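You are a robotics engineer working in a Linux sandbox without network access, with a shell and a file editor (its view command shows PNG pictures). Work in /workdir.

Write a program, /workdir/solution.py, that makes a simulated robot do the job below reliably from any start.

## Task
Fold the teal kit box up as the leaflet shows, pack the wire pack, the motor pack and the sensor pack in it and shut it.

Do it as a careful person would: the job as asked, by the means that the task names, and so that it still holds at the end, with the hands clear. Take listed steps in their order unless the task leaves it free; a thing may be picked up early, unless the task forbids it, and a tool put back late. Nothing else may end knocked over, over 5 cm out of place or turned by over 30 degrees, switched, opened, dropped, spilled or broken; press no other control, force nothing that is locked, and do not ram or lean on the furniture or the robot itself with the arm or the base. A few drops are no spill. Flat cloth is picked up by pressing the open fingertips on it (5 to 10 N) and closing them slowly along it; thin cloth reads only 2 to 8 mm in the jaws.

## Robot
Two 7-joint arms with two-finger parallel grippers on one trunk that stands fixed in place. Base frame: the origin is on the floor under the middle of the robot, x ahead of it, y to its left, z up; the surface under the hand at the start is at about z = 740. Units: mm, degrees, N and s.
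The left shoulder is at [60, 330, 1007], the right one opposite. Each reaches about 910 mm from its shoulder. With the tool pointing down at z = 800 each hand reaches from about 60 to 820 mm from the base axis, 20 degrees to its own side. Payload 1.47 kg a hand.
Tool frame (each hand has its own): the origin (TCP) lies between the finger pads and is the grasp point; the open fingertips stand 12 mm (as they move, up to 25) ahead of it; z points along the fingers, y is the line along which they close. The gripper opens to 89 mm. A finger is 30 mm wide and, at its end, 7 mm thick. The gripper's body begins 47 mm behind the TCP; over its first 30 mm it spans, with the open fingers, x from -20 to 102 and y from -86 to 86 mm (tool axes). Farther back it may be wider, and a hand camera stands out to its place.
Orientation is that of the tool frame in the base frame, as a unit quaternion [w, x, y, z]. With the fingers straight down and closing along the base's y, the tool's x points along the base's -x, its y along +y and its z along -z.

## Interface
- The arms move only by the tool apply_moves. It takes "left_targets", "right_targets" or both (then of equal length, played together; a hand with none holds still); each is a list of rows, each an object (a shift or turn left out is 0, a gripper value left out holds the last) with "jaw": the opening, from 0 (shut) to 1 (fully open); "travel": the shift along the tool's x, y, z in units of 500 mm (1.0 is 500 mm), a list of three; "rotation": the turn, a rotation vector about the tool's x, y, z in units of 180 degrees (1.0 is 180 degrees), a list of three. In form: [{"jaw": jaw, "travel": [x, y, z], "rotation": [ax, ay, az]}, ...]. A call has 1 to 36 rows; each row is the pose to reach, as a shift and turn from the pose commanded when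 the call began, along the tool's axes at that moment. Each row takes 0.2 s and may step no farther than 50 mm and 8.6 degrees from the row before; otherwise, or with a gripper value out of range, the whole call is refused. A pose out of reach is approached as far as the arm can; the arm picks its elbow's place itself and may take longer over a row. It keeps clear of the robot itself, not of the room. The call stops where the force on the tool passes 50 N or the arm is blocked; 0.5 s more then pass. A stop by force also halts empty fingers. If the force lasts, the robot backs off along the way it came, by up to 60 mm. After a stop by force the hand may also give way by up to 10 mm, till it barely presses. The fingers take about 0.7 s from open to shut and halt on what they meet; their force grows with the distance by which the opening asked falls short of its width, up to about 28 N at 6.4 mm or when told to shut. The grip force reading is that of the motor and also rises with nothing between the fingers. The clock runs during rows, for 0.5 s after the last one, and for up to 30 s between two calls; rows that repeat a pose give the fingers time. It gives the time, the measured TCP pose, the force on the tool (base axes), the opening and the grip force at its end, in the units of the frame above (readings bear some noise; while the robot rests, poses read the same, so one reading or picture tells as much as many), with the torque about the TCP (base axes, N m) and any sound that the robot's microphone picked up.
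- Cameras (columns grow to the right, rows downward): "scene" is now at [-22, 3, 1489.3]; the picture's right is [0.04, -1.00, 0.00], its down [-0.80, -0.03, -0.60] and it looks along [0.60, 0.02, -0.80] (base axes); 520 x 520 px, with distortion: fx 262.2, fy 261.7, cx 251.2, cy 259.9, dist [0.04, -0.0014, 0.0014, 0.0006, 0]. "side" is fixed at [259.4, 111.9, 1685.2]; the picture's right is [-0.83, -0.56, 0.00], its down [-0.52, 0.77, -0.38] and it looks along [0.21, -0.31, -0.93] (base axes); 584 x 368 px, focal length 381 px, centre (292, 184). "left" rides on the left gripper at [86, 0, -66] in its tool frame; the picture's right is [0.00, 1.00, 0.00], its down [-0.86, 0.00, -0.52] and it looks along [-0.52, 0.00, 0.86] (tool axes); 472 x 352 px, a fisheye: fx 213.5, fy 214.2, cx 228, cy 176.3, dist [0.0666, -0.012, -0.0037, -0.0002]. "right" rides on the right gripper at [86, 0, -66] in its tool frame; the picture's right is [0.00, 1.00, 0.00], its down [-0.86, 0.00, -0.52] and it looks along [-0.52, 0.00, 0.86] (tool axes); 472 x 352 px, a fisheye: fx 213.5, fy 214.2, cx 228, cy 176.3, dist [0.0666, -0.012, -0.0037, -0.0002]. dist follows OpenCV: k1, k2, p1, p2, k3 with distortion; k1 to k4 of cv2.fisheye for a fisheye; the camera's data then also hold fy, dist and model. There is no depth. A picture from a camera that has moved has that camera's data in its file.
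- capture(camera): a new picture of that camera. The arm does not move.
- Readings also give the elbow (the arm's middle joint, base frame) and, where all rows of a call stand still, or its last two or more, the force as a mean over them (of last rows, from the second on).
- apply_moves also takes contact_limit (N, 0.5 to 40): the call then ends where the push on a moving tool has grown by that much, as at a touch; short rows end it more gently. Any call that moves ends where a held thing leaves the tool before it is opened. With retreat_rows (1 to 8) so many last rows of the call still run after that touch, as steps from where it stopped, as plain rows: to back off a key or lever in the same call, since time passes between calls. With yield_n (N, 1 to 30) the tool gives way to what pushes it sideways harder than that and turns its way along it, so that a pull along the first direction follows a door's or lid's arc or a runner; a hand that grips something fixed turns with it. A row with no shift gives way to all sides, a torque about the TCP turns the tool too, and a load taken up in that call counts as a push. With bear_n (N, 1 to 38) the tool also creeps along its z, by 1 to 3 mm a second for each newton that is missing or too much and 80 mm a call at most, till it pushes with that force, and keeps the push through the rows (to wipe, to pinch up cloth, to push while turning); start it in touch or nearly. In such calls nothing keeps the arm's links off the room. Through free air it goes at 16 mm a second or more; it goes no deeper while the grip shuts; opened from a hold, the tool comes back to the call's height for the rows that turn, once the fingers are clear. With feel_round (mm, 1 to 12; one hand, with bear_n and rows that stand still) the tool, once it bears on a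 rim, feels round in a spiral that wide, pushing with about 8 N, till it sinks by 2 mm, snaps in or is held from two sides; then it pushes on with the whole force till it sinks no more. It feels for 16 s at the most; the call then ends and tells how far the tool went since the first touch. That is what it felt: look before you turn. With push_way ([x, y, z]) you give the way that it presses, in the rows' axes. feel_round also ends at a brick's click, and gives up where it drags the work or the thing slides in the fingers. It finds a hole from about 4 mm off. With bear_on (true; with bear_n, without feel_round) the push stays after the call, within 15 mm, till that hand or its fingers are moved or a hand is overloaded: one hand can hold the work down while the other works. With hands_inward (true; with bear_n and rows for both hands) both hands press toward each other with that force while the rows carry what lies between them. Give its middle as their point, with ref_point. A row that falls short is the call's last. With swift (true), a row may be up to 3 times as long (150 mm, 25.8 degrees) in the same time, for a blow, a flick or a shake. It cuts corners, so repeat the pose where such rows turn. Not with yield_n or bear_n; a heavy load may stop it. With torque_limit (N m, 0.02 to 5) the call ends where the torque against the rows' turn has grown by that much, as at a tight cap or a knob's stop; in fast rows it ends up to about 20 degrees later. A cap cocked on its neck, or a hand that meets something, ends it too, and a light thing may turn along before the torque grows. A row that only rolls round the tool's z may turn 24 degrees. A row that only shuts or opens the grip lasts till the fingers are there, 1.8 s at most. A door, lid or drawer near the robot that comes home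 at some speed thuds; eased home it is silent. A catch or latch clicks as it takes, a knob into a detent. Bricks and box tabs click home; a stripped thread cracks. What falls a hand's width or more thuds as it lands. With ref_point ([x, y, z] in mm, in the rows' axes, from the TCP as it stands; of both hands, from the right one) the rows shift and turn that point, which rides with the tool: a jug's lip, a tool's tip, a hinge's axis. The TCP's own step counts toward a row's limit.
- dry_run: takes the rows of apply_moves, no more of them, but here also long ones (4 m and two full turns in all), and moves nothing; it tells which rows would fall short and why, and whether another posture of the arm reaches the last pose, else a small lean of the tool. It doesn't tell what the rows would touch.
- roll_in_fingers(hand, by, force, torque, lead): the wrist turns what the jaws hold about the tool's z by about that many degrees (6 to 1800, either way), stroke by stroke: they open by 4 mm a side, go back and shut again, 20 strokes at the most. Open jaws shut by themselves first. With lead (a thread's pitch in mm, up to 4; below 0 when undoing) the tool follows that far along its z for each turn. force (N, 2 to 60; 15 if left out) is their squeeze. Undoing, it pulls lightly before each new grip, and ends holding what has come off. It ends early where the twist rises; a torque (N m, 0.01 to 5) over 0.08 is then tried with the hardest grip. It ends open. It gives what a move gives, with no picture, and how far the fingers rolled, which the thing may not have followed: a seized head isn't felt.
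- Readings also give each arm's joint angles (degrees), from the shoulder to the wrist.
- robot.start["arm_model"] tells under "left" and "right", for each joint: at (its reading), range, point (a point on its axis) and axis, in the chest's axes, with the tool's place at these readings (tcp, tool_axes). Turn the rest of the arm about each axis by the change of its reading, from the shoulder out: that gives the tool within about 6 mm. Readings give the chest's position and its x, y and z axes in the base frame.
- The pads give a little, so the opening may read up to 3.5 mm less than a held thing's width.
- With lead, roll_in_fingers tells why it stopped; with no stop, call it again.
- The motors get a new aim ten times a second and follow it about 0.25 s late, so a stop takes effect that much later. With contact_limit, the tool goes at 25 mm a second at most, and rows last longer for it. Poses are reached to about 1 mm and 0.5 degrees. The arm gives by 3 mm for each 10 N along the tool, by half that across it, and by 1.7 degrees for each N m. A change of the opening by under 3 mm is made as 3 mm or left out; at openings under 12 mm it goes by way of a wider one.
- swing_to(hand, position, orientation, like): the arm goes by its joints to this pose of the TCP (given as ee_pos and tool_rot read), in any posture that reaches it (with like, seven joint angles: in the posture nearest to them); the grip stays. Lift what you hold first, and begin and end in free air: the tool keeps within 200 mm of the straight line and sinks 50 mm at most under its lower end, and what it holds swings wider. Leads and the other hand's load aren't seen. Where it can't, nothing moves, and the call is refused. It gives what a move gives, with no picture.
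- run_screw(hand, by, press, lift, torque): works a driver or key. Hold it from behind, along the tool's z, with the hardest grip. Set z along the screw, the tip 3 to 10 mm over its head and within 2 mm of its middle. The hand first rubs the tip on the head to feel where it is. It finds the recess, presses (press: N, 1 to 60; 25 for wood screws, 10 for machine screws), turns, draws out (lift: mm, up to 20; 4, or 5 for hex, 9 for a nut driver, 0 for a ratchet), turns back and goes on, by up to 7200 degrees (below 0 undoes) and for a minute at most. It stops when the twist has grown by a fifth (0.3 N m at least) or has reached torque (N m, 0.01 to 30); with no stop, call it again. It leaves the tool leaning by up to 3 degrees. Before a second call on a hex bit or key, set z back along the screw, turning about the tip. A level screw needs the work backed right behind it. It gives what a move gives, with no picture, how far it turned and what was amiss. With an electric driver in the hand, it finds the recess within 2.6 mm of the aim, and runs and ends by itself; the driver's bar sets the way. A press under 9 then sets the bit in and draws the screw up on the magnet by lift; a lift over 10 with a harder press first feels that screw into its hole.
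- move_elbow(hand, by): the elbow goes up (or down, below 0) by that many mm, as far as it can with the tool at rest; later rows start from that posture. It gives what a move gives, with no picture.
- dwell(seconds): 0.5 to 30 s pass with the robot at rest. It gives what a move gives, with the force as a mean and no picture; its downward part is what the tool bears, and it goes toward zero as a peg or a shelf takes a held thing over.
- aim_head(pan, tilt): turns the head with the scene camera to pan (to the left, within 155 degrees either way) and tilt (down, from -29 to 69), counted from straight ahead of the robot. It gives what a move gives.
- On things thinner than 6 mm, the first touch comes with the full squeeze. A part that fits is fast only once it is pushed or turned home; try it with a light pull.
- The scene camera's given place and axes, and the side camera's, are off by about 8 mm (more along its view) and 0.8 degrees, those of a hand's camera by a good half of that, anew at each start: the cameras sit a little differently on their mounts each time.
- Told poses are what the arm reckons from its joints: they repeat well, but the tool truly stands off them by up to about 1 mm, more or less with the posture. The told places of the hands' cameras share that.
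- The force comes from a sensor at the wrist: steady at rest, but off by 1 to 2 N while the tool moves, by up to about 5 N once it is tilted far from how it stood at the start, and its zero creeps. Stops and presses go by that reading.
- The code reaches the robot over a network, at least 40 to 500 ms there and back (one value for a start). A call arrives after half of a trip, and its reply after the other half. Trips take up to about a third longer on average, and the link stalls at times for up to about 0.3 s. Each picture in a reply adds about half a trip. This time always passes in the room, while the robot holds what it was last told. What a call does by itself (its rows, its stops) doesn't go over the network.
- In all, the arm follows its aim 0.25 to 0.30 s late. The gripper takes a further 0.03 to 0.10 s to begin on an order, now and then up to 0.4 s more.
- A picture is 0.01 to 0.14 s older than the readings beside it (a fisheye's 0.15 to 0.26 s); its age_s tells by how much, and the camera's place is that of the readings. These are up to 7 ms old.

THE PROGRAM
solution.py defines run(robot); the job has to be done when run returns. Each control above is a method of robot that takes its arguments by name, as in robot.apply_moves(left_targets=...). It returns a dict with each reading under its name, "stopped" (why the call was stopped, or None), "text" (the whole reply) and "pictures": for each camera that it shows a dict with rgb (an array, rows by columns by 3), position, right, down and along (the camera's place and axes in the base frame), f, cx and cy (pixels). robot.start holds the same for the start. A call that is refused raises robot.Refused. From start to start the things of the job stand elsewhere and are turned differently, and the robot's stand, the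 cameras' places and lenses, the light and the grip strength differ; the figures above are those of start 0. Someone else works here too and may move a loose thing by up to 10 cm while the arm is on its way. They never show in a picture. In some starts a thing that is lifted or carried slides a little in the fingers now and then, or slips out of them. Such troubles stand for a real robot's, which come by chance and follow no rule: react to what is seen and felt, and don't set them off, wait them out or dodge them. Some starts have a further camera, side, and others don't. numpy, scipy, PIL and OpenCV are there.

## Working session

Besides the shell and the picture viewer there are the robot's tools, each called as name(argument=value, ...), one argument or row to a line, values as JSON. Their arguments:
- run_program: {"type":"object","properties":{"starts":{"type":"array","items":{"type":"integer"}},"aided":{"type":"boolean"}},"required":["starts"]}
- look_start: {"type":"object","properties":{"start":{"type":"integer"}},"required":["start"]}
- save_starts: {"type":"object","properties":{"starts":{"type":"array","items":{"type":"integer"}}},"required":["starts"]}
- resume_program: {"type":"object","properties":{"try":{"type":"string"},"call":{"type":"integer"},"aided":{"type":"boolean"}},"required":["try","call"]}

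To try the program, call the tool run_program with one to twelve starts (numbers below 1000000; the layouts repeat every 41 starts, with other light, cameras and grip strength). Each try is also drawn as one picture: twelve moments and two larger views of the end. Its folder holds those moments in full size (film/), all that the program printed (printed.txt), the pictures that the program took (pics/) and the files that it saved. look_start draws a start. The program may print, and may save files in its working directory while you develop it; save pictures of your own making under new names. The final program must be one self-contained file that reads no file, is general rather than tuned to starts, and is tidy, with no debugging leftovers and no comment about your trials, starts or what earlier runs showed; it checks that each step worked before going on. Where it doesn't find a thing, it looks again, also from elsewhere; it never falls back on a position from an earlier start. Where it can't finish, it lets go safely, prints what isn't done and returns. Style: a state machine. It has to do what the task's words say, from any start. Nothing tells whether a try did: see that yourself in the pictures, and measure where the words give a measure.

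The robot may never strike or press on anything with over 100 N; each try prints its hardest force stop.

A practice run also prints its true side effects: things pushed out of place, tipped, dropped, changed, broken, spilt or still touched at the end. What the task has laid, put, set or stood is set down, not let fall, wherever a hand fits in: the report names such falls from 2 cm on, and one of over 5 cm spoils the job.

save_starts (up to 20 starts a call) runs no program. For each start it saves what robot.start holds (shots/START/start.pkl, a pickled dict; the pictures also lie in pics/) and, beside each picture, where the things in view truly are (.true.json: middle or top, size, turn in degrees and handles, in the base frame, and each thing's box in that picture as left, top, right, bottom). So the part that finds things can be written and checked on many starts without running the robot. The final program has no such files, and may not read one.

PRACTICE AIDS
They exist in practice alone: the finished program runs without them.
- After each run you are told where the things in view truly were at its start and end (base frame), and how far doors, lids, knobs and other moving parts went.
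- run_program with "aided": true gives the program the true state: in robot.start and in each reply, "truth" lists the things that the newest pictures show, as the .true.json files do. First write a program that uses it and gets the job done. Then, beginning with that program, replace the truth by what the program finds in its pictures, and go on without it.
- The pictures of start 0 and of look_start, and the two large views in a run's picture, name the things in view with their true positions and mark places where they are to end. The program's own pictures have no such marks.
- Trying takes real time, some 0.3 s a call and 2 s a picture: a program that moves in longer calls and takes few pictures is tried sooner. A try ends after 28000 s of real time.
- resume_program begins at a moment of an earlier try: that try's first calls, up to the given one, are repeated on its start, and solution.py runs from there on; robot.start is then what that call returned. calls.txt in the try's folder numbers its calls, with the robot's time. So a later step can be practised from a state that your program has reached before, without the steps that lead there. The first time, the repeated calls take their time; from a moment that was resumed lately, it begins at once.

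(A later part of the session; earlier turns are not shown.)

run_program(
  starts=[42,43,46,54,57,60,62,28,73,75,77,63],
  aided=true,
)

```text
start 42: the program ran to its end; ended at 1262 s after 635 calls; force stops 0; side effects: none; picture: runs/049_start42/film.png
truly, at the start (base frame, mm): teal kit box middle [639.0, -108.0, 741.0], turned -166.0 degrees; wire pack middle [368.0, 58.0, 749.0], turned 1.0 degrees; teal kit box inside top [639.0, -109.0, 743.0], turned -166.0 degrees; motor pack middle [432.0, -7.0, 751.0], turned 42.0 degrees; sensor pack middle [522.0, 158.0, 749.0], turned 118.0 degrees; ceiling light key middle [770.0, 275.0, 1100.0], slid to -0.0 (shut 0.0, open 2.0); door lever middle [503.0, 589.0, 1021.0], turned to -0.0 degrees (shut 0.0, open 40.0); teal kit box inner wall middle [601.0, 42.0, 741.0], turned to -0.0 degrees (shut 90.0, open 0.0); teal kit box right side middle [530.0, -135.0, 741.0], turned to -0.0 degrees (shut 90.0, open 0.0); teal kit box right back ear middle [553.0, -229.0, 741.0], turned to 0.0 degrees (shut 90.0, open 0.0); teal kit box wall top middle [608.0, 15.0, 741.0], turned to -0.0 degrees (shut 90.0, open 0.0); teal kit box right front ear middle [506.0, -40.0, 741.0], turned to -0.0 degrees (shut 90.0, open 0.0); teal kit box front wall middle [615.0, -13.0, 741.0], turned to -0.0 degrees (shut 90.0, open 0.0); teal kit box right lid wing middle [587.0, -319.0, 741.0], turned to 0.0 degrees (shut 90.0, open 0.0); teal kit box back wall middle [662.0, -202.0, 741.0], turned to -0.0 degrees (shut 90.0, open 0.0); teal kit box left front ear middle [723.0, 14.0, 741.0], turned to -0.0 degrees (shut 90.0, open 0.0)
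truly, at the end (base frame, mm): teal kit box middle [483.0, 94.0, 741.0], turned -154.0 degrees; wire pack middle [442.0, 71.0, 752.0], turned 116.0 degrees; teal kit box inside top [484.0, 92.0, 743.0], turned -154.0 degrees; motor pack middle [482.0, 92.0, 754.0], turned 117.0 degrees; sensor pack middle [531.0, 115.0, 752.0], turned -63.0 degrees; teal kit box wall top middle [453.0, 155.0, 792.0], turned to 94.8 degrees (shut 90.0, open 0.0); teal kit box right front ear middle [401.0, 129.0, 767.0], turned to 89.6 degrees (shut 90.0, open 0.0); teal kit box front wall middle [451.0, 158.0, 767.0], turned to 89.5 degrees (shut 90.0, open 0.0); teal kit box inner wall middle [454.0, 152.0, 767.0], turned to 84.4 degrees (shut 90.0, open 0.0); teal kit box lid flap middle [456.0, 147.0, 766.0], turned to 84.9 degrees (shut 90.0, open 0.0); teal kit box lid middle [486.0, 87.0, 790.0], turned to 94.8 degrees (shut 90.0, open 0.0); teal kit box left front ear middle [504.0, 180.0, 767.0], turned to 89.6 degrees (shut 90.0, open 0.0); teal kit box right lid wing middle [411.0, 52.0, 770.0], turned to 88.2 degrees (shut 90.0, open 0.0); teal kit box right side middle [406.0, 55.0, 767.0], turned to 89.8 degrees (shut 90.0, open 0.0); teal kit box left lid wing middle [559.0, 126.0, 770.0], turned to 89.7 degrees (shut 90.0, open 0.0); teal kit box left side middle [561.0, 132.0, 767.0], turned to 89.8 degrees (shut 90.0, open 0.0)
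truly, parts that move: ceiling light key slides from 0 (shut) to 2 (open) mm: -0 at the start, -0 to -0 on the way, -0 at the end; door lever turns from 0 (shut) to 40 (open) degrees: -0 at the start, -0 to -0 on the way, -0 at the end; teal kit box inner wall turns from 90 (shut) to 0 (open) degrees: -0 at the start, -0 to 109.8 on the way, 84.4 at the end; teal kit box right side turns from 90 (shut) to 0 (open) degrees: -0 at the start, -0 to 156.4 on the way, 89.8 at the end; teal kit box right back ear turns from 90 (shut) to 0 (open) degrees: 0 at the start, -64.1 to 145.4 on the way, 89.5 at the end; teal kit box wall top turns from 90 (shut) to 0 (open) degrees: -0 at the start, -0 to 142.5 on the way, 94.8 at the end; teal kit box right front ear turns from 90 (shut) to 0 (open) degrees: -0 at the start, -64.2 to 146.3 on the way, 89.6 at the end; teal kit box front wall turns from 90 (shut) to 0 (open) degrees: -0 at the start, -0.1 to 90.7 on the way, 89.5 at the end
The box is folded, packed and shut.

start 43: the program ran to its end; ended at 1058 s after 518 calls; force stops 0; side effects: none; picture: runs/049_start43/film.png
truly, at the start (base frame, mm): teal kit box middle [331.0, -97.0, 741.0], turned -163.0 degrees; wire pack middle [266.0, 158.0, 749.0], turned 21.0 degrees; teal kit box inside top [331.0, -99.0, 743.0], turned -163.0 degrees; motor pack middle [573.0, 42.0, 751.0], turned 166.0 degrees; sensor pack middle [413.0, 171.0, 749.0], turned 136.0 degrees; box leaflet middle [639.0, -251.0, 873.0], turned -89.0 degrees; teal kit box left lid wing middle [484.0, -252.0, 741.0], turned to 0.0 degrees (shut 90.0, open 0.0); teal kit box left back ear middle [466.0, -157.0, 741.0], turned to 0.0 degrees (shut 90.0, open 0.0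); teal kit box lid middle [386.0, -278.0, 741.0], turned to -0.0 degrees (shut 90.0, open 0.0); teal kit box left front ear middle [410.0, 28.0, 741.0], turned to -0.0 degrees (shut 90.0, open 0.0); teal kit box lid flap middle [412.0, -362.0, 741.0], turned to 0.0 degrees (shut 90.0, open 0.0); teal kit box back wall middle [359.0, -190.0, 741.0], turned to -0.0 degrees (shut 90.0, open 0.0); teal kit box left side middle [438.0, -65.0, 741.0], turned to -0.0 degrees (shut 90.0, open 0.0); teal kit box inner wall middle [286.0, 50.0, 741.0], turned to -0.0 degrees (shut 90.0, open 0.0); teal kit box wall top middle [294.0, 23.0, 741.0], turned to -0.0 degrees (shut 90.0, open 0.0); teal kit box front wall middle [303.0, -4.0, 741.0], turned to -0.0 degrees (shut 90.0, open 0.0)
truly, at the end (base frame, mm): teal kit box middle [402.0, -72.0, 741.0], turned -180.0 degrees; wire pack middle [355.0, -75.0, 752.0], turned 91.0 degrees; teal kit box inside top [402.0, -73.0, 743.0], turned -180.0 degrees; motor pack middle [402.0, -72.0, 754.0], turned 91.0 degrees; sensor pack middle [450.0, -71.0, 752.0], turned -90.0 degrees; teal kit box wall top middle [401.0, -3.0, 792.0], turned to 94.8 degrees (shut 90.0, open 0.0); teal kit box front wall middle [401.0, 0.0, 767.0], turned to 89.5 degrees (shut 90.0, open 0.0); teal kit box inner wall middle [401.0, -7.0, 767.0], turned to 84.3 degrees (shut 90.0, open 0.0); teal kit box lid middle [402.0, -79.0, 789.0], turned to 95.1 degrees (shut 90.0, open 0.0); teal kit box lid flap middle [401.0, -12.0, 765.0], turned to 84.5 degrees (shut 90.0, open 0.0); teal kit box right front ear middle [344.0, -4.0, 767.0], turned to 89.6 degrees (shut 90.0, open 0.0); teal kit box left front ear middle [459.0, -3.0, 767.0], turned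 to 89.6 degrees (shut 90.0, open 0.0); teal kit box right lid wing middle [320.0, -77.0, 770.0], turned to 89.5 degrees (shut 90.0, open 0.0); teal kit box left lid wing middle [484.0, -76.0, 770.0], turned to 88.6 degrees (shut 90.0, open 0.0); teal kit box right side middle [315.0, -72.0, 767.0], turned to 89.8 degrees (shut 90.0, open 0.0); teal kit box left side middle [489.0, -71.0, 767.0], turned to 89.8 degrees (shut 90.0, open 0.0)
truly, parts that move: teal kit box left lid wing turns from 90 (shut) to 0 (open) degrees: 0 at the start, 0 to 150.5 on the way, 88.6 at the end; teal kit box left back ear turns from 90 (shut) to 0 (open) degrees: 0 at the start, -56.2 to 145.6 on the way, 89.5 at the end; teal kit box lid turns from 90 (shut) to 0 (open) degrees: -0 at the start, -0.2 to 95.2 on the way, 95.1 at the end; teal kit box left front ear turns from 90 (shut) to 0 (open) degrees: -0 at the start, -56.3 to 145.3 on the way, 89.6 at the end; teal kit box lid flap turns from 90 (shut) to 0 (open) degrees: 0 at the start, 0 to 113.2 on the way, 84.5 at the end; teal kit box back wall turns from 90 (shut) to 0 (open) degrees: -0 at the start, -0.3 to 90.5 on the way, 87.7 at the end; teal kit box left side turns from 90 (shut) to 0 (open) degrees: -0 at the start, -0 to 154 on the way, 89.8 at the end; teal kit box inner wall turns from 90 (shut) to 0 (open) degrees: -0 at the start, -0 to 110.5 on the way, 84.3 at the end
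The box is folded, packed and shut.

start 46: the program ran to its end; ended at 1069 s after 509 calls; force stops 0; side effects: none; picture: runs/049_start46/film.png
truly, at the start (base frame, mm): teal kit box middle [353.0, -122.0, 741.0], turned 174.0 degrees; wire pack middle [293.0, 202.0, 749.0], turned 108.0 degrees; teal kit box inside top [353.0, -124.0, 743.0], turned 174.0 degrees; motor pack middle [378.0, 193.0, 751.0], turned -3.0 degrees; sensor pack middle [572.0, 168.0, 749.0], turned 153.0 degrees; box leaflet middle [638.0, -206.0, 873.0], turned -89.0 degrees; teal kit box left back ear middle [455.0, -229.0, 741.0], turned to 0.0 degrees (shut 90.0, open 0.0); teal kit box left side middle [464.0, -133.0, 741.0], turned to -0.0 degrees (shut 90.0, open 0.0); teal kit box left lid wing middle [434.0, -323.0, 741.0], turned to 0.0 degrees (shut 90.0, open 0.0); teal kit box back wall middle [343.0, -219.0, 741.0], turned to -0.0 degrees (shut 90.0, open 0.0); teal kit box left front ear middle [474.0, -36.0, 741.0], turned to -0.0 degrees (shut 90.0, open 0.0); teal kit box lid middle [334.0, -310.0, 741.0], turned to -0.0 degrees (shut 90.0, open 0.0); ceiling light key middle [739.0, 100.0, 1100.0], slid to -0.0 (shut 0.0, open 2.0); teal kit box front wall middle [363.0, -25.0, 741.0], turned to -0.0 degrees (shut 90.0, open 0.0); teal kit box lid flap middle [325.0, -397.0, 741.0], turned to 0.0 degrees (shut 90.0, open 0.0); teal kit box inner wall middle [369.0, 32.0, 741.0], turned to -0.0 degrees (shut 90.0, open 0.0)
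truly, at the end (base frame, mm): teal kit box middle [401.0, -92.0, 741.0], turned 180.0 degrees; wire pack middle [354.0, -93.0, 752.0], turned 90.0 degrees; teal kit box inside top [401.0, -94.0, 743.0], turned 180.0 degrees; motor pack middle [399.0, -92.0, 754.0], turned 89.0 degrees; sensor pack middle [449.0, -93.0, 752.0], turned 89.0 degrees; teal kit box wall top middle [402.0, -24.0, 792.0], turned to 94.8 degrees (shut 90.0, open 0.0); teal kit box front wall middle [402.0, -20.0, 767.0], turned to 89.5 degrees (shut 90.0, open 0.0); teal kit box inner wall middle [402.0, -27.0, 767.0], turned to 84.4 degrees (shut 90.0, open 0.0); teal kit box lid flap middle [402.0, -32.0, 765.0], turned to 84.7 degrees (shut 90.0, open 0.0); teal kit box lid middle [401.0, -99.0, 789.0], turned to 94.9 degrees (shut 90.0, open 0.0); teal kit box left front ear middle [459.0, -24.0, 767.0], turned to 89.6 degrees (shut 90.0, open 0.0); teal kit box right front ear middle [344.0, -23.0, 767.0], turned to 89.6 degrees (shut 90.0, open 0.0); teal kit box left lid wing middle [483.0, -97.0, 770.0], turned to 89.8 degrees (shut 90.0, open 0.0); teal kit box right lid wing middle [319.0, -97.0, 770.0], turned to 89.1 degrees (shut 90.0, open 0.0); teal kit box left side middle [488.0, -93.0, 767.0], turned to 89.8 degrees (shut 90.0, open 0.0); teal kit box right side middle [315.0, -92.0, 767.0], turned to 89.8 degrees (shut 90.0, open 0.0)
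truly, parts that move: teal kit box left back ear turns from 90 (shut) to 0 (open) degrees: 0 at the start, -39.8 to 145.4 on the way, 89.5 at the end; teal kit box left side turns from 90 (shut) to 0 (open) degrees: -0 at the start, -0 to 149.6 on the way, 89.8 at the end; teal kit box left lid wing turns from 90 (shut) to 0 (open) degrees: 0 at the start, 0 to 152.5 on the way, 89.8 at the end; teal kit box back wall turns from 90 (shut) to 0 (open) degrees: -0 at the start, -0.4 to 90.5 on the way, 87.7 at the end; teal kit box left front ear turns from 90 (shut) to 0 (open) degrees: -0 at the start, -39.9 to 146.6 on the way, 89.6 at the end; teal kit box lid turns from 90 (shut) to 0 (open) degrees: -0 at the start, -0.1 to 94.9 on the way, 94.9 at the end; ceiling light key slides from 0 (shut) to 2 (open) mm: -0 at the start, -0 to -0 on the way, -0 at the end; teal kit box front wall turns from 90 (shut) to 0 (open) degrees: -0 at the start, -0.1 to 90.7 on the way, 89.5 at the end
The box is folded, packed and shut.

start 54: the program ran to its end; ended at 1146 s after 554 calls; force stops 0; side effects: none; picture: runs/049_start54/film.png
truly, at the start (base frame, mm): teal kit box middle [350.0, -269.0, 741.0], turned 174.0 degrees; wire pack middle [269.0, -21.0, 749.0], turned 84.0 degrees; teal kit box inside top [349.0, -271.0, 743.0], turned 174.0 degrees; motor pack middle [563.0, 5.0, 751.0], turned -145.0 degrees; sensor pack middle [379.0, 66.0, 749.0], turned 74.0 degrees; ceiling light key middle [739.0, -50.0, 1100.0], slid to -0.0 (shut 0.0, open 2.0); teal kit box left back ear middle [450.0, -378.0, 741.0], turned to 0.0 degrees (shut 90.0, open 0.0); box leaflet middle [639.0, -297.0, 873.0], turned -93.0 degrees; teal kit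 box back wall middle [339.0, -366.0, 741.0], turned to -0.0 degrees (shut 90.0, open 0.0); teal kit box left lid wing middle [429.0, -472.0, 741.0], turned to 0.0 degrees (shut 90.0, open 0.0); teal kit box left side middle [461.0, -282.0, 741.0], turned to -0.0 degrees (shut 90.0, open 0.0); teal kit box lid middle [328.0, -458.0, 741.0], turned to -0.0 degrees (shut 90.0, open 0.0); teal kit box inner wall middle [367.0, -116.0, 741.0], turned to -0.0 degrees (shut 90.0, open 0.0); teal kit box right back ear middle [228.0, -353.0, 741.0], turned to 0.0 degrees (shut 90.0, open 0.0); teal kit box lid flap middle [319.0, -544.0, 741.0], turned to 0.0 degrees (shut 90.0, open 0.0); teal kit box left front ear middle [472.0, -185.0, 741.0], turned to -0.0 degrees (shut 90.0, open 0.0)
truly, at the end (base frame, mm): teal kit box middle [405.0, -81.0, 741.0], turned 180.0 degrees; wire pack middle [361.0, -83.0, 752.0], turned 90.0 degrees; teal kit box inside top [405.0, -83.0, 743.0], turned 180.0 degrees; motor pack middle [405.0, -82.0, 754.0], turned 90.0 degrees; sensor pack middle [455.0, -82.0, 752.0], turned 90.0 degrees; teal kit box wall top middle [406.0, -13.0, 793.0], turned to 85.0 degrees (shut 90.0, open 0.0); teal kit box front wall middle [406.0, -9.0, 767.0], turned to 89.5 degrees (shut 90.0, open 0.0); teal kit box inner wall middle [406.0, -17.0, 768.0], turned to 94.2 degrees (shut 90.0, open 0.0); teal kit box lid flap middle [406.0, -21.0, 767.0], turned to 85.5 degrees (shut 90.0, open 0.0); teal kit box lid middle [405.0, -88.0, 790.0], turned to 94.1 degrees (shut 90.0, open 0.0); teal kit box right front ear middle [349.0, -12.0, 767.0], turned to 89.6 degrees (shut 90.0, open 0.0); teal kit box left front ear middle [463.0, -13.0, 767.0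], turned to 89.6 degrees (shut 90.0, open 0.0); teal kit box right lid wing middle [323.0, -85.0, 771.0], turned to 89.6 degrees (shut 90.0, open 0.0); teal kit box left lid wing middle [488.0, -87.0, 771.0], turned to 88.9 degrees (shut 90.0, open 0.0); teal kit box right side middle [319.0, -81.0, 767.0], turned to 89.6 degrees (shut 90.0, open 0.0); teal kit box left side middle [492.0, -82.0, 767.0], turned to 89.6 degrees (shut 90.0, open 0.0)
truly, parts that move: ceiling light key slides from 0 (shut) to 2 (open) mm: -0 at the start, -0 to -0 on the way, -0 at the end; teal kit box left back ear turns from 90 (shut) to 0 (open) degrees: 0 at the start, -45.6 to 145.1 on the way, 89.4 at the end; teal kit box back wall turns from 90 (shut) to 0 (open) degrees: -0 at the start, -2.9 to 90.5 on the way, 87.6 at the end; teal kit box left lid wing turns from 90 (shut) to 0 (open) degrees: 0 at the start, 0 to 150.5 on the way, 88.9 at the end; teal kit box left side turns from 90 (shut) to 0 (open) degrees: -0 at the start, -0 to 151.1 on the way, 89.6 at the end; teal kit box lid turns from 90 (shut) to 0 (open) degrees: -0 at the start, -0.2 to 94.1 on the way, 94.1 at the end; teal kit box inner wall turns from 90 (shut) to 0 (open) degrees: -0 at the start, -0 to 110.5 on the way, 94.2 at the end; teal kit box right back ear turns from 90 (shut) to 0 (open) degrees: 0 at the start, -28.5 to 144.3 on the way, 89.4 at the end
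Setback in fold_wings: a hand can't get to its place
The box is folded, packed and shut.

start 57: the program ran to its end; ended at 1155 s after 544 calls; force stops 0; side effects: none; picture: runs/049_start57/film.png
truly, at the start (base frame, mm): teal kit box middle [344.0, -105.0, 741.0], turned -157.0 degrees; wire pack middle [380.0, 196.0, 749.0], turned 171.0 degrees; teal kit box inside top [345.0, -106.0, 743.0], turned -157.0 degrees; motor pack middle [292.0, 154.0, 751.0], turned 106.0 degrees; sensor pack middle [556.0, 69.0, 749.0], turned 85.0 degrees; teal kit box left back ear middle [485.0, -150.0, 742.0], turned to 0.0 degrees (shut 90.0, open 0.0); teal kit box left side middle [448.0, -61.0, 741.0], turned to 0.0 degrees (shut 90.0, open 0.0); teal kit box back wall middle [382.0, -194.0, 742.0], turned to 0.0 degrees (shut 90.0, open 0.0); box leaflet middle [644.0, -249.0, 873.0], turned -91.0 degrees; teal kit box left lid wing middle [513.0, -242.0, 741.0], turned to 0.0 degrees (shut 90.0, open 0.0); teal kit box lid middle [418.0, -279.0, 741.0], turned to -0.0 degrees (shut 90.0, open 0.0); teal kit box left front ear middle [410.0, 29.0, 741.0], turned to -0.0 degrees (shut 90.0, open 0.0); teal kit box front wall middle [306.0, -15.0, 741.0], turned to -0.0 degrees (shut 90.0, open 0.0); teal kit box right back ear middle [279.0, -237.0, 742.0], turned to 0.0 degrees (shut 90.0, open 0.0); ceiling light key middle [739.0, 50.0, 1100.0], slid to -0.0 (shut 0.0, open 2.0); teal kit box wall top middle [295.0, 12.0, 741.0], turned to 0.0 degrees (shut 90.0, open 0.0)
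truly, at the end (base frame, mm): teal kit box middle [421.0, -18.0, 741.0], turned -179.0 degrees; wire pack middle [374.0, -17.0, 752.0], turned 91.0 degrees; teal kit box inside top [421.0, -20.0, 743.0], turned -179.0 degrees; motor pack middle [422.0, -18.0, 754.0], turned 91.0 degrees; sensor pack middle [473.0, -16.0, 752.0], turned 91.0 degrees; teal kit box wall top middle [420.0, 50.0, 792.0], turned to 91.0 degrees (shut 90.0, open 0.0); teal kit box front wall middle [420.0, 53.0, 767.0], turned to 89.4 degrees (shut 90.0, open 0.0); teal kit box inner wall middle [420.0, 46.0, 767.0], turned to 88.2 degrees (shut 90.0, open 0.0); teal kit box lid middle [421.0, -25.0, 790.0], turned to 94.8 degrees (shut 90.0, open 0.0); teal kit box lid flap middle [420.0, 42.0, 766.0], turned to 84.9 degrees (shut 90.0, open 0.0); teal kit box left front ear middle [477.0, 51.0, 767.0], turned to 89.6 degrees (shut 90.0, open 0.0); teal kit box right front ear middle [363.0, 49.0, 767.0], turned to 89.6 degrees (shut 90.0, open 0.0); teal kit box left lid wing middle [503.0, -22.0, 770.0], turned to 88.6 degrees (shut 90.0, open 0.0); teal kit box right lid wing middle [339.0, -24.0, 770.0], turned to 90.1 degrees (shut 90.0, open 0.0); teal kit box left side middle [507.0, -17.0, 767.0], turned to 89.7 degrees (shut 90.0, open 0.0); teal kit box right side middle [334.0, -19.0, 767.0], turned to 89.7 degrees (shut 90.0, open 0.0)
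truly, parts that move: teal kit box left back ear turns from 90 (shut) to 0 (open) degrees: 0 at the start, -27.9 to 151.6 on the way, 89.5 at the end; teal kit box left side turns from 90 (shut) to 0 (open) degrees: 0 at the start, 0 to 146.8 on the way, 89.7 at the end; teal kit box back wall turns from 90 (shut) to 0 (open) degrees: 0 at the start, -0.8 to 90.5 on the way, 87.7 at the end; teal kit box left lid wing turns from 90 (shut) to 0 (open) degrees: 0 at the start, 0 to 149.8 on the way, 88.6 at the end; teal kit box lid turns from 90 (shut) to 0 (open) degrees: -0 at the start, -0.1 to 94.8 on the way, 94.8 at the end; teal kit box left front ear turns from 90 (shut) to 0 (open) degrees: -0 at the start, -27.9 to 146.3 on the way, 89.6 at the end; teal kit box front wall turns from 90 (shut) to 0 (open) degrees: -0 at the start, -0.1 to 90.5 on the way, 89.4 at the end; teal kit box right back ear turns from 90 (shut) to 0 (open) degrees: 0 at the start, -31.7 to 144.6 on the way, 89.5 at the end
Setback in fold_wings: a hand can't get to its place
The box is folded, packed and shut.

start 60: the program ran to its end; ended at 1088 s after 532 calls; force stops 0; side effects: none; picture: runs/049_start60/film.png
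truly, at the start (base frame, mm): teal kit box middle [378.0, -149.0, 741.0], turned -178.0 degrees; wire pack middle [371.0, 103.0, 749.0], turned -121.0 degrees; teal kit box inside top [378.0, -150.0, 743.0], turned -178.0 degrees; motor pack middle [258.0, 87.0, 751.0], turned -88.0 degrees; sensor pack middle [516.0, 93.0, 749.0], turned -121.0 degrees; teal kit box left side middle [490.0, -146.0, 741.0], turned to -0.0 degrees (shut 90.0, open 0.0); teal kit box back wall middle [380.0, -246.0, 741.0], turned to -0.0 degrees (shut 90.0, open 0.0); teal kit box left back ear middle [492.0, -242.0, 741.0], turned to 0.0 degrees (shut 90.0, open 0.0); teal kit box front wall middle [375.0, -51.0, 741.0], turned to -0.0 degrees (shut 90.0, open 0.0); teal kit box left front ear middle [487.0, -48.0, 741.0], turned to -0.0 degrees (shut 90.0, open 0.0); teal kit box wall top middle [374.0, -23.0, 741.0], turned to -0.0 degrees (shut 90.0, open 0.0); teal kit box right side middle [266.0, -152.0, 741.0], turned to -0.0 degrees (shut 90.0, open 0.0); ceiling light key middle [739.0, -50.0, 1100.0], slid to -0.0 (shut 0.0, open 2.0); teal kit box lid middle [383.0, -338.0, 741.0], turned to -0.0 degrees (shut 90.0, open 0.0); teal kit box left lid wing middle [484.0, -338.0, 741.0], turned to 0.0 degrees (shut 90.0, open 0.0); teal kit box right back ear middle [268.0, -248.0, 741.0], turned to 0.0 degrees (shut 90.0, open 0.0)
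truly, at the end (base frame, mm): teal kit box middle [389.0, -99.0, 741.0], turned 179.0 degrees; wire pack middle [343.0, -97.0, 752.0], turned -91.0 degrees; teal kit box inside top [389.0, -100.0, 743.0], turned 179.0 degrees; motor pack middle [388.0, -99.0, 754.0], turned 90.0 degrees; sensor pack middle [438.0, -99.0, 752.0], turned -90.0 degrees; teal kit box wall top middle [390.0, -30.0, 793.0], turned to 90.1 degrees (shut 90.0, open 0.0); teal kit box front wall middle [390.0, -27.0, 767.0], turned to 89.4 degrees (shut 90.0, open 0.0); teal kit box inner wall middle [390.0, -34.0, 767.0], turned to 89.1 degrees (shut 90.0, open 0.0); teal kit box lid flap middle [390.0, -39.0, 766.0], turned to 84.9 degrees (shut 90.0, open 0.0); teal kit box lid middle [389.0, -106.0, 790.0], turned to 94.8 degrees (shut 90.0, open 0.0); teal kit box right front ear middle [332.0, -30.0, 767.0], turned to 89.6 degrees (shut 90.0, open 0.0); teal kit box left front ear middle [447.0, -31.0, 767.0], turned to 89.6 degrees (shut 90.0, open 0.0); teal kit box right lid wing middle [307.0, -103.0, 770.0], turned to 88.9 degrees (shut 90.0, open 0.0); teal kit box left lid wing middle [471.0, -104.0, 770.0], turned to 89.2 degrees (shut 90.0, open 0.0); teal kit box right side middle [302.0, -98.0, 767.0], turned to 89.7 degrees (shut 90.0, open 0.0); teal kit box left side middle [476.0, -100.0, 767.0], turned to 89.7 degrees (shut 90.0, open 0.0)
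truly, parts that move: teal kit box left side turns from 90 (shut) to 0 (open) degrees: -0 at the start, -0 to 148.9 on the way, 89.7 at the end; teal kit box back wall turns from 90 (shut) to 0 (open) degrees: -0 at the start, -2.4 to 90.5 on the way, 87.7 at the end; teal kit box left back ear turns from 90 (shut) to 0 (open) degrees: 0 at the start, -37 to 150.8 on the way, 89.5 at the end; teal kit box front wall turns from 90 (shut) to 0 (open) degrees: -0 at the start, -0.1 to 90.5 on the way, 89.4 at the end; teal kit box left front ear turns from 90 (shut) to 0 (open) degrees: -0 at the start, -37.1 to 150.9 on the way, 89.6 at the end; teal kit box wall top turns from 90 (shut) to 0 (open) degrees: -0 at the start, -0 to 144.3 on the way, 90.1 at the end; teal kit box right side turns from 90 (shut) to 0 (open) degrees: -0 at the start, -0 to 147.8 on the way, 89.7 at the end; ceiling light key slides from 0 (shut) to 2 (open) mm: -0 at the start, -0 to -0 on the way, -0 at the end
The box is folded, packed and shut.

start 62: the program ran to its end; ended at 1213 s after 555 calls; force stops 1, the hardest at 50 N; side effects: none; picture: runs/049_start62/film.png
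truly, at the start (base frame, mm): teal kit box middle [377.0, -262.0, 741.0], turned -157.0 degrees; wire pack middle [336.0, 66.0, 749.0], turned -146.0 degrees; teal kit box inside top [378.0, -264.0, 743.0], turned -157.0 degrees; motor pack middle [455.0, 6.0, 751.0], turned 161.0 degrees; sensor pack middle [631.0, 22.0, 749.0], turned -63.0 degrees; teal kit box back wall middle [415.0, -352.0, 741.0], turned to -0.0 degrees (shut 90.0, open 0.0); teal kit box lid middle [450.0, -437.0, 741.0], turned to -0.0 degrees (shut 90.0, open 0.0); teal kit box right back ear middle [311.0, -394.0, 741.0], turned to 0.0 degrees (shut 90.0, open 0.0); teal kit box inner wall middle [318.0, -119.0, 741.0], turned to -0.0 degrees (shut 90.0, open 0.0); teal kit box left front ear middle [443.0, -129.0, 741.0], turned to -0.0 degrees (shut 90.0, open 0.0); teal kit box left back ear middle [518.0, -308.0, 741.0], turned to 0.0 degrees (shut 90.0, open 0.0); teal kit box right lid wing middle [358.0, -478.0, 741.0], turned to 0.0 degrees (shut 90.0, open 0.0); teal kit box right side middle [274.0, -305.0, 741.0], turned to -0.0 degrees (shut 90.0, open 0.0); teal kit box wall top middle [329.0, -146.0, 741.0], turned to -0.0 degrees (shut 90.0, open 0.0); teal kit box left lid wing middle [545.0, -401.0, 741.0], turned to 0.0 degrees (shut 90.0, open 0.0); teal kit box left side middle [481.0, -219.0, 741.0], turned to -0.0 degrees (shut 90.0, open 0.0)
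truly, at the end (base frame, mm): teal kit box middle [411.0, 1.0, 741.0], turned 180.0 degrees; wire pack middle [365.0, 1.0, 752.0], turned -91.0 degrees; teal kit box inside top [411.0, 0.0, 743.0], turned 180.0 degrees; motor pack middle [414.0, 2.0, 754.0], turned 90.0 degrees; teal kit box wall top middle [411.0, 70.0, 792.0], turned to 91.0 degrees (shut 90.0, open 0.0); teal kit box front wall middle [411.0, 73.0, 767.0], turned to 89.4 degrees (shut 90.0, open 0.0); teal kit box inner wall middle [411.0, 66.0, 767.0], turned to 88.2 degrees (shut 90.0, open 0.0); teal kit box lid flap middle [411.0, 62.0, 767.0], turned to 85.4 degrees (shut 90.0, open 0.0); teal kit box lid middle [411.0, -6.0, 790.0], turned to 94.3 degrees (shut 90.0, open 0.0); teal kit box left front ear middle [469.0, 70.0, 767.0], turned to 89.6 degrees (shut 90.0, open 0.0); teal kit box right front ear middle [354.0, 70.0, 767.0], turned to 89.6 degrees (shut 90.0, open 0.0); teal kit box left lid wing middle [494.0, -3.0, 771.0], turned to 89.2 degrees (shut 90.0, open 0.0); teal kit box right lid wing middle [329.0, -3.0, 771.0], turned to 88.9 degrees (shut 90.0, open 0.0); teal kit box left side middle [498.0, 1.0, 767.0], turned to 89.6 degrees (shut 90.0, open 0.0); teal kit box right side middle [325.0, 1.0, 767.0], turned to 89.6 degrees (shut 90.0, open 0.0); teal kit box back wall middle [411.0, -71.0, 767.0], turned to 87.6 degrees (shut 90.0, open 0.0)
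truly, parts that move: teal kit box back wall turns from 90 (shut) to 0 (open) degrees: -0 at the start, -4 to 90.5 on the way, 87.6 at the end; teal kit box lid turns from 90 (shut) to 0 (open) degrees: -0 at the start, -0.1 to 94.3 on the way, 94.3 at the end; teal kit box right back ear turns from 90 (shut) to 0 (open) degrees: 0 at the start, -27.9 to 146 on the way, 89.4 at the end; teal kit box inner wall turns from 90 (shut) to 0 (open) degrees: -0 at the start, -0.5 to 109.6 on the way, 88.2 at the end; teal kit box left front ear turns from 90 (shut) to 0 (open) degrees: -0 at the start, -44.5 to 151.2 on the way, 89.6 at the end; teal kit box left back ear turns from 90 (shut) to 0 (open) degrees: 0 at the start, -44.4 to 144.1 on the way, 89.4 at the end; teal kit box right lid wing turns from 90 (shut) to 0 (open) degrees: 0 at the start, 0 to 155.1 on the way, 88.9 at the end; teal kit box right side turns from 90 (shut) to 0 (open) degrees: -0 at the start, -0 to 146.7 on the way, 89.6 at the end
Setback in turn_ears: stopped in row 22 (right hand): the force on the tool passed its limit at 50 N (the readings are from after the stop); the commanded pose is now the measured one
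The box is folded, packed and shut.

start 28: the program ran to its end; ended at 1143 s after 511 calls; force stops 0; side effects: none; picture: runs/049_start28/film.png
truly, at the start (base frame, mm): teal kit box middle [416.0, -70.0, 741.0], turned 161.0 degrees; wire pack middle [620.0, 204.0, 749.0], turned -146.0 degrees; teal kit box inside top [415.0, -72.0, 743.0], turned 161.0 degrees; motor pack middle [394.0, 189.0, 751.0], turned -105.0 degrees; sensor pack middle [523.0, 220.0, 749.0], turned 54.0 degrees; box leaflet middle [688.0, -81.0, 873.0], turned -93.0 degrees; teal kit box left side middle [521.0, -107.0, 741.0], turned to -0.0 degrees (shut 90.0, open 0.0); teal kit box left back ear middle [489.0, -199.0, 741.0], turned to 0.0 degrees (shut 90.0, open 0.0); teal kit box left front ear middle [553.0, -15.0, 741.0], turned to -0.0 degrees (shut 90.0, open 0.0); teal kit box back wall middle [383.0, -162.0, 741.0], turned to -0.0 degrees (shut 90.0, open 0.0); teal kit box front wall middle [448.0, 22.0, 741.0], turned to -0.0 degrees (shut 90.0, open 0.0); teal kit box wall top middle [457.0, 49.0, 741.0], turned to -0.0 degrees (shut 90.0, open 0.0); teal kit box inner wall middle [467.0, 76.0, 741.0], turned to -0.0 degrees (shut 90.0, open 0.0); teal kit box left lid wing middle [448.0, -285.0, 741.0], turned to 0.0 degrees (shut 90.0, open 0.0); teal kit box right side middle [310.0, -33.0, 741.0], turned to -0.0 degrees (shut 90.0, open 0.0); teal kit box lid middle [353.0, -249.0, 741.0], turned to -0.0 degrees (shut 90.0, open 0.0)
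truly, at the end (base frame, mm): teal kit box middle [408.0, -2.0, 741.0], turned 180.0 degrees; wire pack middle [362.0, 0.0, 752.0], turned 90.0 degrees; teal kit box inside top [408.0, -4.0, 743.0], turned 180.0 degrees; motor pack middle [407.0, -3.0, 754.0], turned -90.0 degrees; sensor pack middle [457.0, -1.0, 752.0], turned 90.0 degrees; teal kit box wall top middle [408.0, 66.0, 792.0], turned to 93.1 degrees (shut 90.0, open 0.0); teal kit box front wall middle [408.0, 70.0, 767.0], turned to 89.5 degrees (shut 90.0, open 0.0); teal kit box inner wall middle [408.0, 62.0, 767.0], turned to 86.1 degrees (shut 90.0, open 0.0); teal kit box lid flap middle [408.0, 58.0, 765.0], turned to 84.6 degrees (shut 90.0, open 0.0); teal kit box lid middle [408.0, -9.0, 789.0], turned to 95.1 degrees (shut 90.0, open 0.0); teal kit box left front ear middle [466.0, 66.0, 767.0], turned to 89.6 degrees (shut 90.0, open 0.0); teal kit box right front ear middle [351.0, 66.0, 767.0], turned to 89.6 degrees (shut 90.0, open 0.0); teal kit box left lid wing middle [491.0, -7.0, 770.0], turned to 88.2 degrees (shut 90.0, open 0.0); teal kit box right lid wing middle [326.0, -7.0, 770.0], turned to 89.2 degrees (shut 90.0, open 0.0); teal kit box left side middle [495.0, -2.0, 767.0], turned to 89.7 degrees (shut 90.0, open 0.0); teal kit box right side middle [322.0, -2.0, 767.0], turned to 89.7 degrees (shut 90.0, open 0.0)
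truly, parts that move: teal kit box left side turns from 90 (shut) to 0 (open) degrees: -0 at the start, -0 to 148.7 on the way, 89.7 at the end; teal kit box left back ear turns from 90 (shut) to 0 (open) degrees: 0 at the start, -36.1 to 149.1 on the way, 89.5 at the end; teal kit box left front ear turns from 90 (shut) to 0 (open) degrees: -0 at the start, -36.1 to 144.6 on the way, 89.6 at the end; teal kit box back wall turns from 90 (shut) to 0 (open) degrees: -0 at the start, -0.6 to 90.5 on the way, 87.7 at the end; teal kit box front wall turns from 90 (shut) to 0 (open) degrees: -0 at the start, -0.2 to 90.5 on the way, 89.5 at the end; teal kit box wall top turns from 90 (shut) to 0 (open) degrees: -0 at the start, -0 to 140.2 on the way, 93.1 at the end; teal kit box inner wall turns from 90 (shut) to 0 (open) degrees: -0 at the start, -0.1 to 110.4 on the way, 86.1 at the end; teal kit box left lid wing turns from 90 (shut) to 0 (open) degrees: 0 at the start, 0 to 149.5 on the way, 88.2 at the end
Setback in pack: stopped in row 4 (left hand): the held thing left the tool; the commanded pose is now the measured one
The box is folded, packed and shut.

start 73: the program ran to its end; ended at 1591 s after 829 calls; force stops 0; side effects: none; picture: runs/049_start73/film.png
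truly, at the start (base frame, mm): teal kit box middle [363.0, -243.0, 741.0], turned 169.0 degrees; wire pack middle [379.0, 101.0, 749.0], turned -172.0 degrees; teal kit box inside top [363.0, -245.0, 743.0], turned 169.0 degrees; motor pack middle [453.0, 15.0, 751.0], turned 74.0 degrees; sensor pack middle [554.0, -19.0, 749.0], turned -28.0 degrees; box leaflet middle [680.0, -388.0, 873.0], turned -95.0 degrees; teal kit box left back ear middle [455.0, -360.0, 741.0], turned to 0.0 degrees (shut 90.0, open 0.0); teal kit box left side middle [473.0, -265.0, 741.0], turned to -0.0 degrees (shut 90.0, open 0.0); teal kit box left lid wing middle [426.0, -452.0, 741.0], turned to 0.0 degrees (shut 90.0, open 0.0); teal kit box back wall middle [345.0, -339.0, 741.0], turned to -0.0 degrees (shut 90.0, open 0.0); teal kit box inner wall middle [393.0, -92.0, 741.0], turned to -0.0 degrees (shut 90.0, open 0.0); teal kit box lid middle [327.0, -429.0, 741.0], turned to -0.0 degrees (shut 90.0, open 0.0); teal kit box left front ear middle [492.0, -169.0, 741.0], turned to -0.0 degrees (shut 90.0, open 0.0); ceiling light key middle [789.0, -50.0, 1100.0], slid to -0.0 (shut 0.0, open 2.0); teal kit box wall top middle [387.0, -120.0, 741.0], turned to -0.0 degrees (shut 90.0, open 0.0); teal kit box front wall middle [382.0, -148.0, 741.0], turned to -0.0 degrees (shut 90.0, open 0.0)
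truly, at the end (base frame, mm): teal kit box middle [426.0, 0.0, 741.0], turned -180.0 degrees; wire pack middle [381.0, 1.0, 752.0], turned 90.0 degrees; teal kit box inside top [426.0, -1.0, 743.0], turned -180.0 degrees; motor pack middle [427.0, -1.0, 754.0], turned 91.0 degrees; sensor pack middle [477.0, 0.0, 752.0], turned -90.0 degrees; teal kit box wall top middle [426.0, 69.0, 792.0], turned to 90.6 degrees (shut 90.0, open 0.0); teal kit box front wall middle [426.0, 72.0, 767.0], turned to 89.4 degrees (shut 90.0, open 0.0); teal kit box inner wall middle [426.0, 65.0, 767.0], turned to 88.6 degrees (shut 90.0, open 0.0); teal kit box lid flap middle [426.0, 61.0, 768.0], turned to 85.7 degrees (shut 90.0, open 0.0); teal kit box lid middle [426.0, -7.0, 791.0], turned to 94.1 degrees (shut 90.0, open 0.0); teal kit box left front ear middle [484.0, 69.0, 767.0], turned to 89.6 degrees (shut 90.0, open 0.0); teal kit box right front ear middle [369.0, 69.0, 767.0], turned to 89.6 degrees (shut 90.0, open 0.0); teal kit box left lid wing middle [509.0, -4.0, 771.0], turned to 88.5 degrees (shut 90.0, open 0.0); teal kit box right lid wing middle [344.0, -4.0, 771.0], turned to 89.2 degrees (shut 90.0, open 0.0); teal kit box left side middle [513.0, 0.0, 767.0], turned to 89.7 degrees (shut 90.0, open 0.0); teal kit box right side middle [340.0, 0.0, 767.0], turned to 89.7 degrees (shut 90.0, open 0.0)
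truly, parts that move: teal kit box left back ear turns from 90 (shut) to 0 (open) degrees: 0 at the start, -33.2 to 150.9 on the way, 89.4 at the end; teal kit box left side turns from 90 (shut) to 0 (open) degrees: -0 at the start, -0 to 148 on the way, 89.7 at the end; teal kit box left lid wing turns from 90 (shut) to 0 (open) degrees: 0 at the start, 0 to 149.4 on the way, 88.5 at the end; teal kit box back wall turns from 90 (shut) to 0 (open) degrees: -0 at the start, -0.6 to 90.5 on the way, 87.6 at the end; teal kit box inner wall turns from 90 (shut) to 0 (open) degrees: -0 at the start, -0 to 109 on the way, 88.6 at the end; teal kit box lid turns from 90 (shut) to 0 (open) degrees: -0 at the start, -1.3 to 94.1 on the way, 94.1 at the end; teal kit box left front ear turns from 90 (shut) to 0 (open) degrees: -0 at the start, -33.2 to 145.6 on the way, 89.6 at the end; ceiling light key slides from 0 (shut) to 2 (open) mm: -0 at the start, -0 to -0 on the way, -0 at the end
Setback in fold_sides: the box can't be brought to its place
Setback in fold_sides: the box can't be brought to its place
Setback in fold_sides: stopped in row 4 (left hand): the held thing left the tool; the commanded pose is now the measured one
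The box is folded, packed and shut.

start 75: the program ran to its end; ended at 1287 s after 566 calls; force stops 1, the hardest at 50 N; side effects: none; picture: runs/049_start75/film.png
truly, at the start (base frame, mm): teal kit box middle [411.0, -163.0, 741.0], turned -179.0 degrees; wire pack middle [402.0, 91.0, 749.0], turned 172.0 degrees; teal kit box inside top [411.0, -164.0, 743.0], turned -179.0 degrees; motor pack middle [512.0, 66.0, 751.0], turned 158.0 degrees; sensor pack middle [593.0, -17.0, 749.0], turned -18.0 degrees; box leaflet middle [679.0, -327.0, 873.0], turned -91.0 degrees; teal kit box left back ear middle [524.0, -258.0, 741.0], turned to 0.0 degrees (shut 90.0, open 0.0); teal kit box left lid wing middle [515.0, -353.0, 741.0], turned to 0.0 degrees (shut 90.0, open 0.0); teal kit box back wall middle [412.0, -260.0, 741.0], turned to -0.0 degrees (shut 90.0, open 0.0); teal kit box lid middle [414.0, -352.0, 741.0], turned to -0.0 degrees (shut 90.0, open 0.0); teal kit box left side middle [523.0, -161.0, 741.0], turned to -0.0 degrees (shut 90.0, open 0.0); teal kit box lid flap middle [415.0, -439.0, 741.0], turned to 0.0 degrees (shut 90.0, open 0.0); teal kit box right lid wing middle [313.0, -356.0, 741.0], turned to 0.0 degrees (shut 90.0, open 0.0); teal kit box right back ear middle [300.0, -261.0, 741.0], turned to 0.0 degrees (shut 90.0, open 0.0); teal kit box left front ear middle [522.0, -64.0, 741.0], turned to -0.0 degrees (shut 90.0, open 0.0); teal kit box right side middle [299.0, -164.0, 741.0], turned to -0.0 degrees (shut 90.0, open 0.0)
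truly, at the end (base frame, mm): teal kit box middle [411.0, -1.0, 741.0], turned -180.0 degrees; wire pack middle [363.0, -2.0, 752.0], turned 90.0 degrees; teal kit box inside top [411.0, -3.0, 743.0], turned -180.0 degrees; motor pack middle [407.0, -3.0, 754.0], turned 91.0 degrees; sensor pack middle [459.0, -1.0, 752.0], turned -90.0 degrees; teal kit box wall top middle [410.0, 67.0, 792.0], turned to 94.2 degrees (shut 90.0, open 0.0); teal kit box front wall middle [410.0, 70.0, 767.0], turned to 89.5 degrees (shut 90.0, open 0.0); teal kit box inner wall middle [410.0, 63.0, 767.0], turned to 85.0 degrees (shut 90.0, open 0.0); teal kit box lid middle [411.0, -8.0, 790.0], turned to 94.8 degrees (shut 90.0, open 0.0); teal kit box lid flap middle [410.0, 59.0, 766.0], turned to 84.9 degrees (shut 90.0, open 0.0); teal kit box right front ear middle [353.0, 67.0, 767.0], turned to 89.6 degrees (shut 90.0, open 0.0); teal kit box left front ear middle [468.0, 67.0, 767.0], turned to 89.6 degrees (shut 90.0, open 0.0); teal kit box right lid wing middle [328.0, -7.0, 770.0], turned to 88.2 degrees (shut 90.0, open 0.0); teal kit box left lid wing middle [493.0, -6.0, 770.0], turned to 88.3 degrees (shut 90.0, open 0.0); teal kit box right side middle [324.0, -2.0, 767.0], turned to 89.7 degrees (shut 90.0, open 0.0); teal kit box left side middle [497.0, -1.0, 767.0], turned to 89.7 degrees (shut 90.0, open 0.0)
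truly, parts that move: teal kit box left back ear turns from 90 (shut) to 0 (open) degrees: 0 at the start, -58.7 to 146 on the way, 89.5 at the end; teal kit box left lid wing turns from 90 (shut) to 0 (open) degrees: 0 at the start, 0 to 150 on the way, 88.3 at the end; teal kit box back wall turns from 90 (shut) to 0 (open) degrees: -0 at the start, -0.3 to 90.5 on the way, 87.7 at the end; teal kit box lid turns from 90 (shut) to 0 (open) degrees: -0 at the start, -0.2 to 94.8 on the way, 94.8 at the end; teal kit box left side turns from 90 (shut) to 0 (open) degrees: -0 at the start, -0 to 154.7 on the way, 89.7 at the end; teal kit box lid flap turns from 90 (shut) to 0 (open) degrees: 0 at the start, 0 to 115.9 on the way, 84.9 at the end; teal kit box right lid wing turns from 90 (shut) to 0 (open) degrees: 0 at the start, 0 to 149.8 on the way, 88.2 at the end; teal kit box right back ear turns from 90 (shut) to 0 (open) degrees: 0 at the start, -32.9 to 144.2 on the way, 89.5 at the end
Setback in fold_sides: stopped in row 8 (right hand): the force on the tool passed its limit at 50 N (the readings are from after the stop); the commanded pose is now the measured one
Setback in fold_sides: the motor pack met something on its way down
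The box is folded, packed and shut.

start 77: the program ran to its end; ended at 1212 s after 532 calls; force stops 0; side effects: none; picture: runs/049_start77/film.png
truly, at the start (base frame, mm): teal kit box middle [394.0, -201.0, 741.0], turned 165.0 degrees; wire pack middle [313.0, 67.0, 749.0], turned 87.0 degrees; teal kit box inside top [393.0, -203.0, 743.0], turned 165.0 degrees; motor pack middle [444.0, 60.0, 751.0], turned -28.0 degrees; sensor pack middle [547.0, 79.0, 749.0], turned -131.0 degrees; teal kit box inner wall middle [435.0, -52.0, 741.0], turned to -0.0 degrees (shut 90.0, open 0.0); teal kit box wall top middle [427.0, -80.0, 741.0], turned to -0.0 degrees (shut 90.0, open 0.0); teal kit box back wall middle [368.0, -295.0, 741.0], turned to -0.0 degrees (shut 90.0, open 0.0); teal kit box front wall middle [419.0, -108.0, 741.0], turned to -0.0 degrees (shut 90.0, open 0.0); teal kit box left side middle [502.0, -231.0, 741.0], turned to -0.0 degrees (shut 90.0, open 0.0); teal kit box right front ear middle [312.0, -78.0, 741.0], turned to -0.0 degrees (shut 90.0, open 0.0); teal kit box left back ear middle [476.0, -324.0, 741.0], turned to 0.0 degrees (shut 90.0, open 0.0); teal kit box right side middle [286.0, -172.0, 741.0], turned to -0.0 degrees (shut 90.0, open 0.0); teal kit box right back ear middle [260.0, -265.0, 741.0], turned to 0.0 degrees (shut 90.0, open 0.0); teal kit box lid middle [343.0, -384.0, 741.0], turned to -0.0 degrees (shut 90.0, open 0.0); teal kit box left front ear middle [528.0, -137.0, 741.0], turned to -0.0 degrees (shut 90.0, open 0.0)
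truly, at the end (base frame, mm): teal kit box middle [430.0, 6.0, 741.0], turned 180.0 degrees; wire pack middle [385.0, 6.0, 752.0], turned 90.0 degrees; teal kit box inside top [430.0, 5.0, 743.0], turned 180.0 degrees; motor pack middle [431.0, 6.0, 754.0], turned -90.0 degrees; sensor pack middle [483.0, 7.0, 752.0], turned -90.0 degrees; teal kit box wall top middle [431.0, 75.0, 792.0], turned to 92.0 degrees (shut 90.0, open 0.0); teal kit box front wall middle [431.0, 78.0, 767.0], turned to 89.4 degrees (shut 90.0, open 0.0); teal kit box inner wall middle [431.0, 71.0, 767.0], turned to 87.2 degrees (shut 90.0, open 0.0); teal kit box lid middle [430.0, 0.0, 789.0], turned to 94.6 degrees (shut 90.0, open 0.0); teal kit box lid flap middle [431.0, 67.0, 765.0], turned to 85.1 degrees (shut 90.0, open 0.0); teal kit box right front ear middle [373.0, 75.0, 767.0], turned to 89.6 degrees (shut 90.0, open 0.0); teal kit box left front ear middle [488.0, 75.0, 767.0], turned to 89.6 degrees (shut 90.0, open 0.0); teal kit box right lid wing middle [348.0, 2.0, 770.0], turned to 88.3 degrees (shut 90.0, open 0.0); teal kit box left lid wing middle [513.0, 2.0, 770.0], turned to 89.4 degrees (shut 90.0, open 0.0); teal kit box right side middle [344.0, 6.0, 767.0], turned to 89.7 degrees (shut 90.0, open 0.0); teal kit box left side middle [517.0, 6.0, 767.0], turned to 89.7 degrees (shut 90.0, open 0.0)
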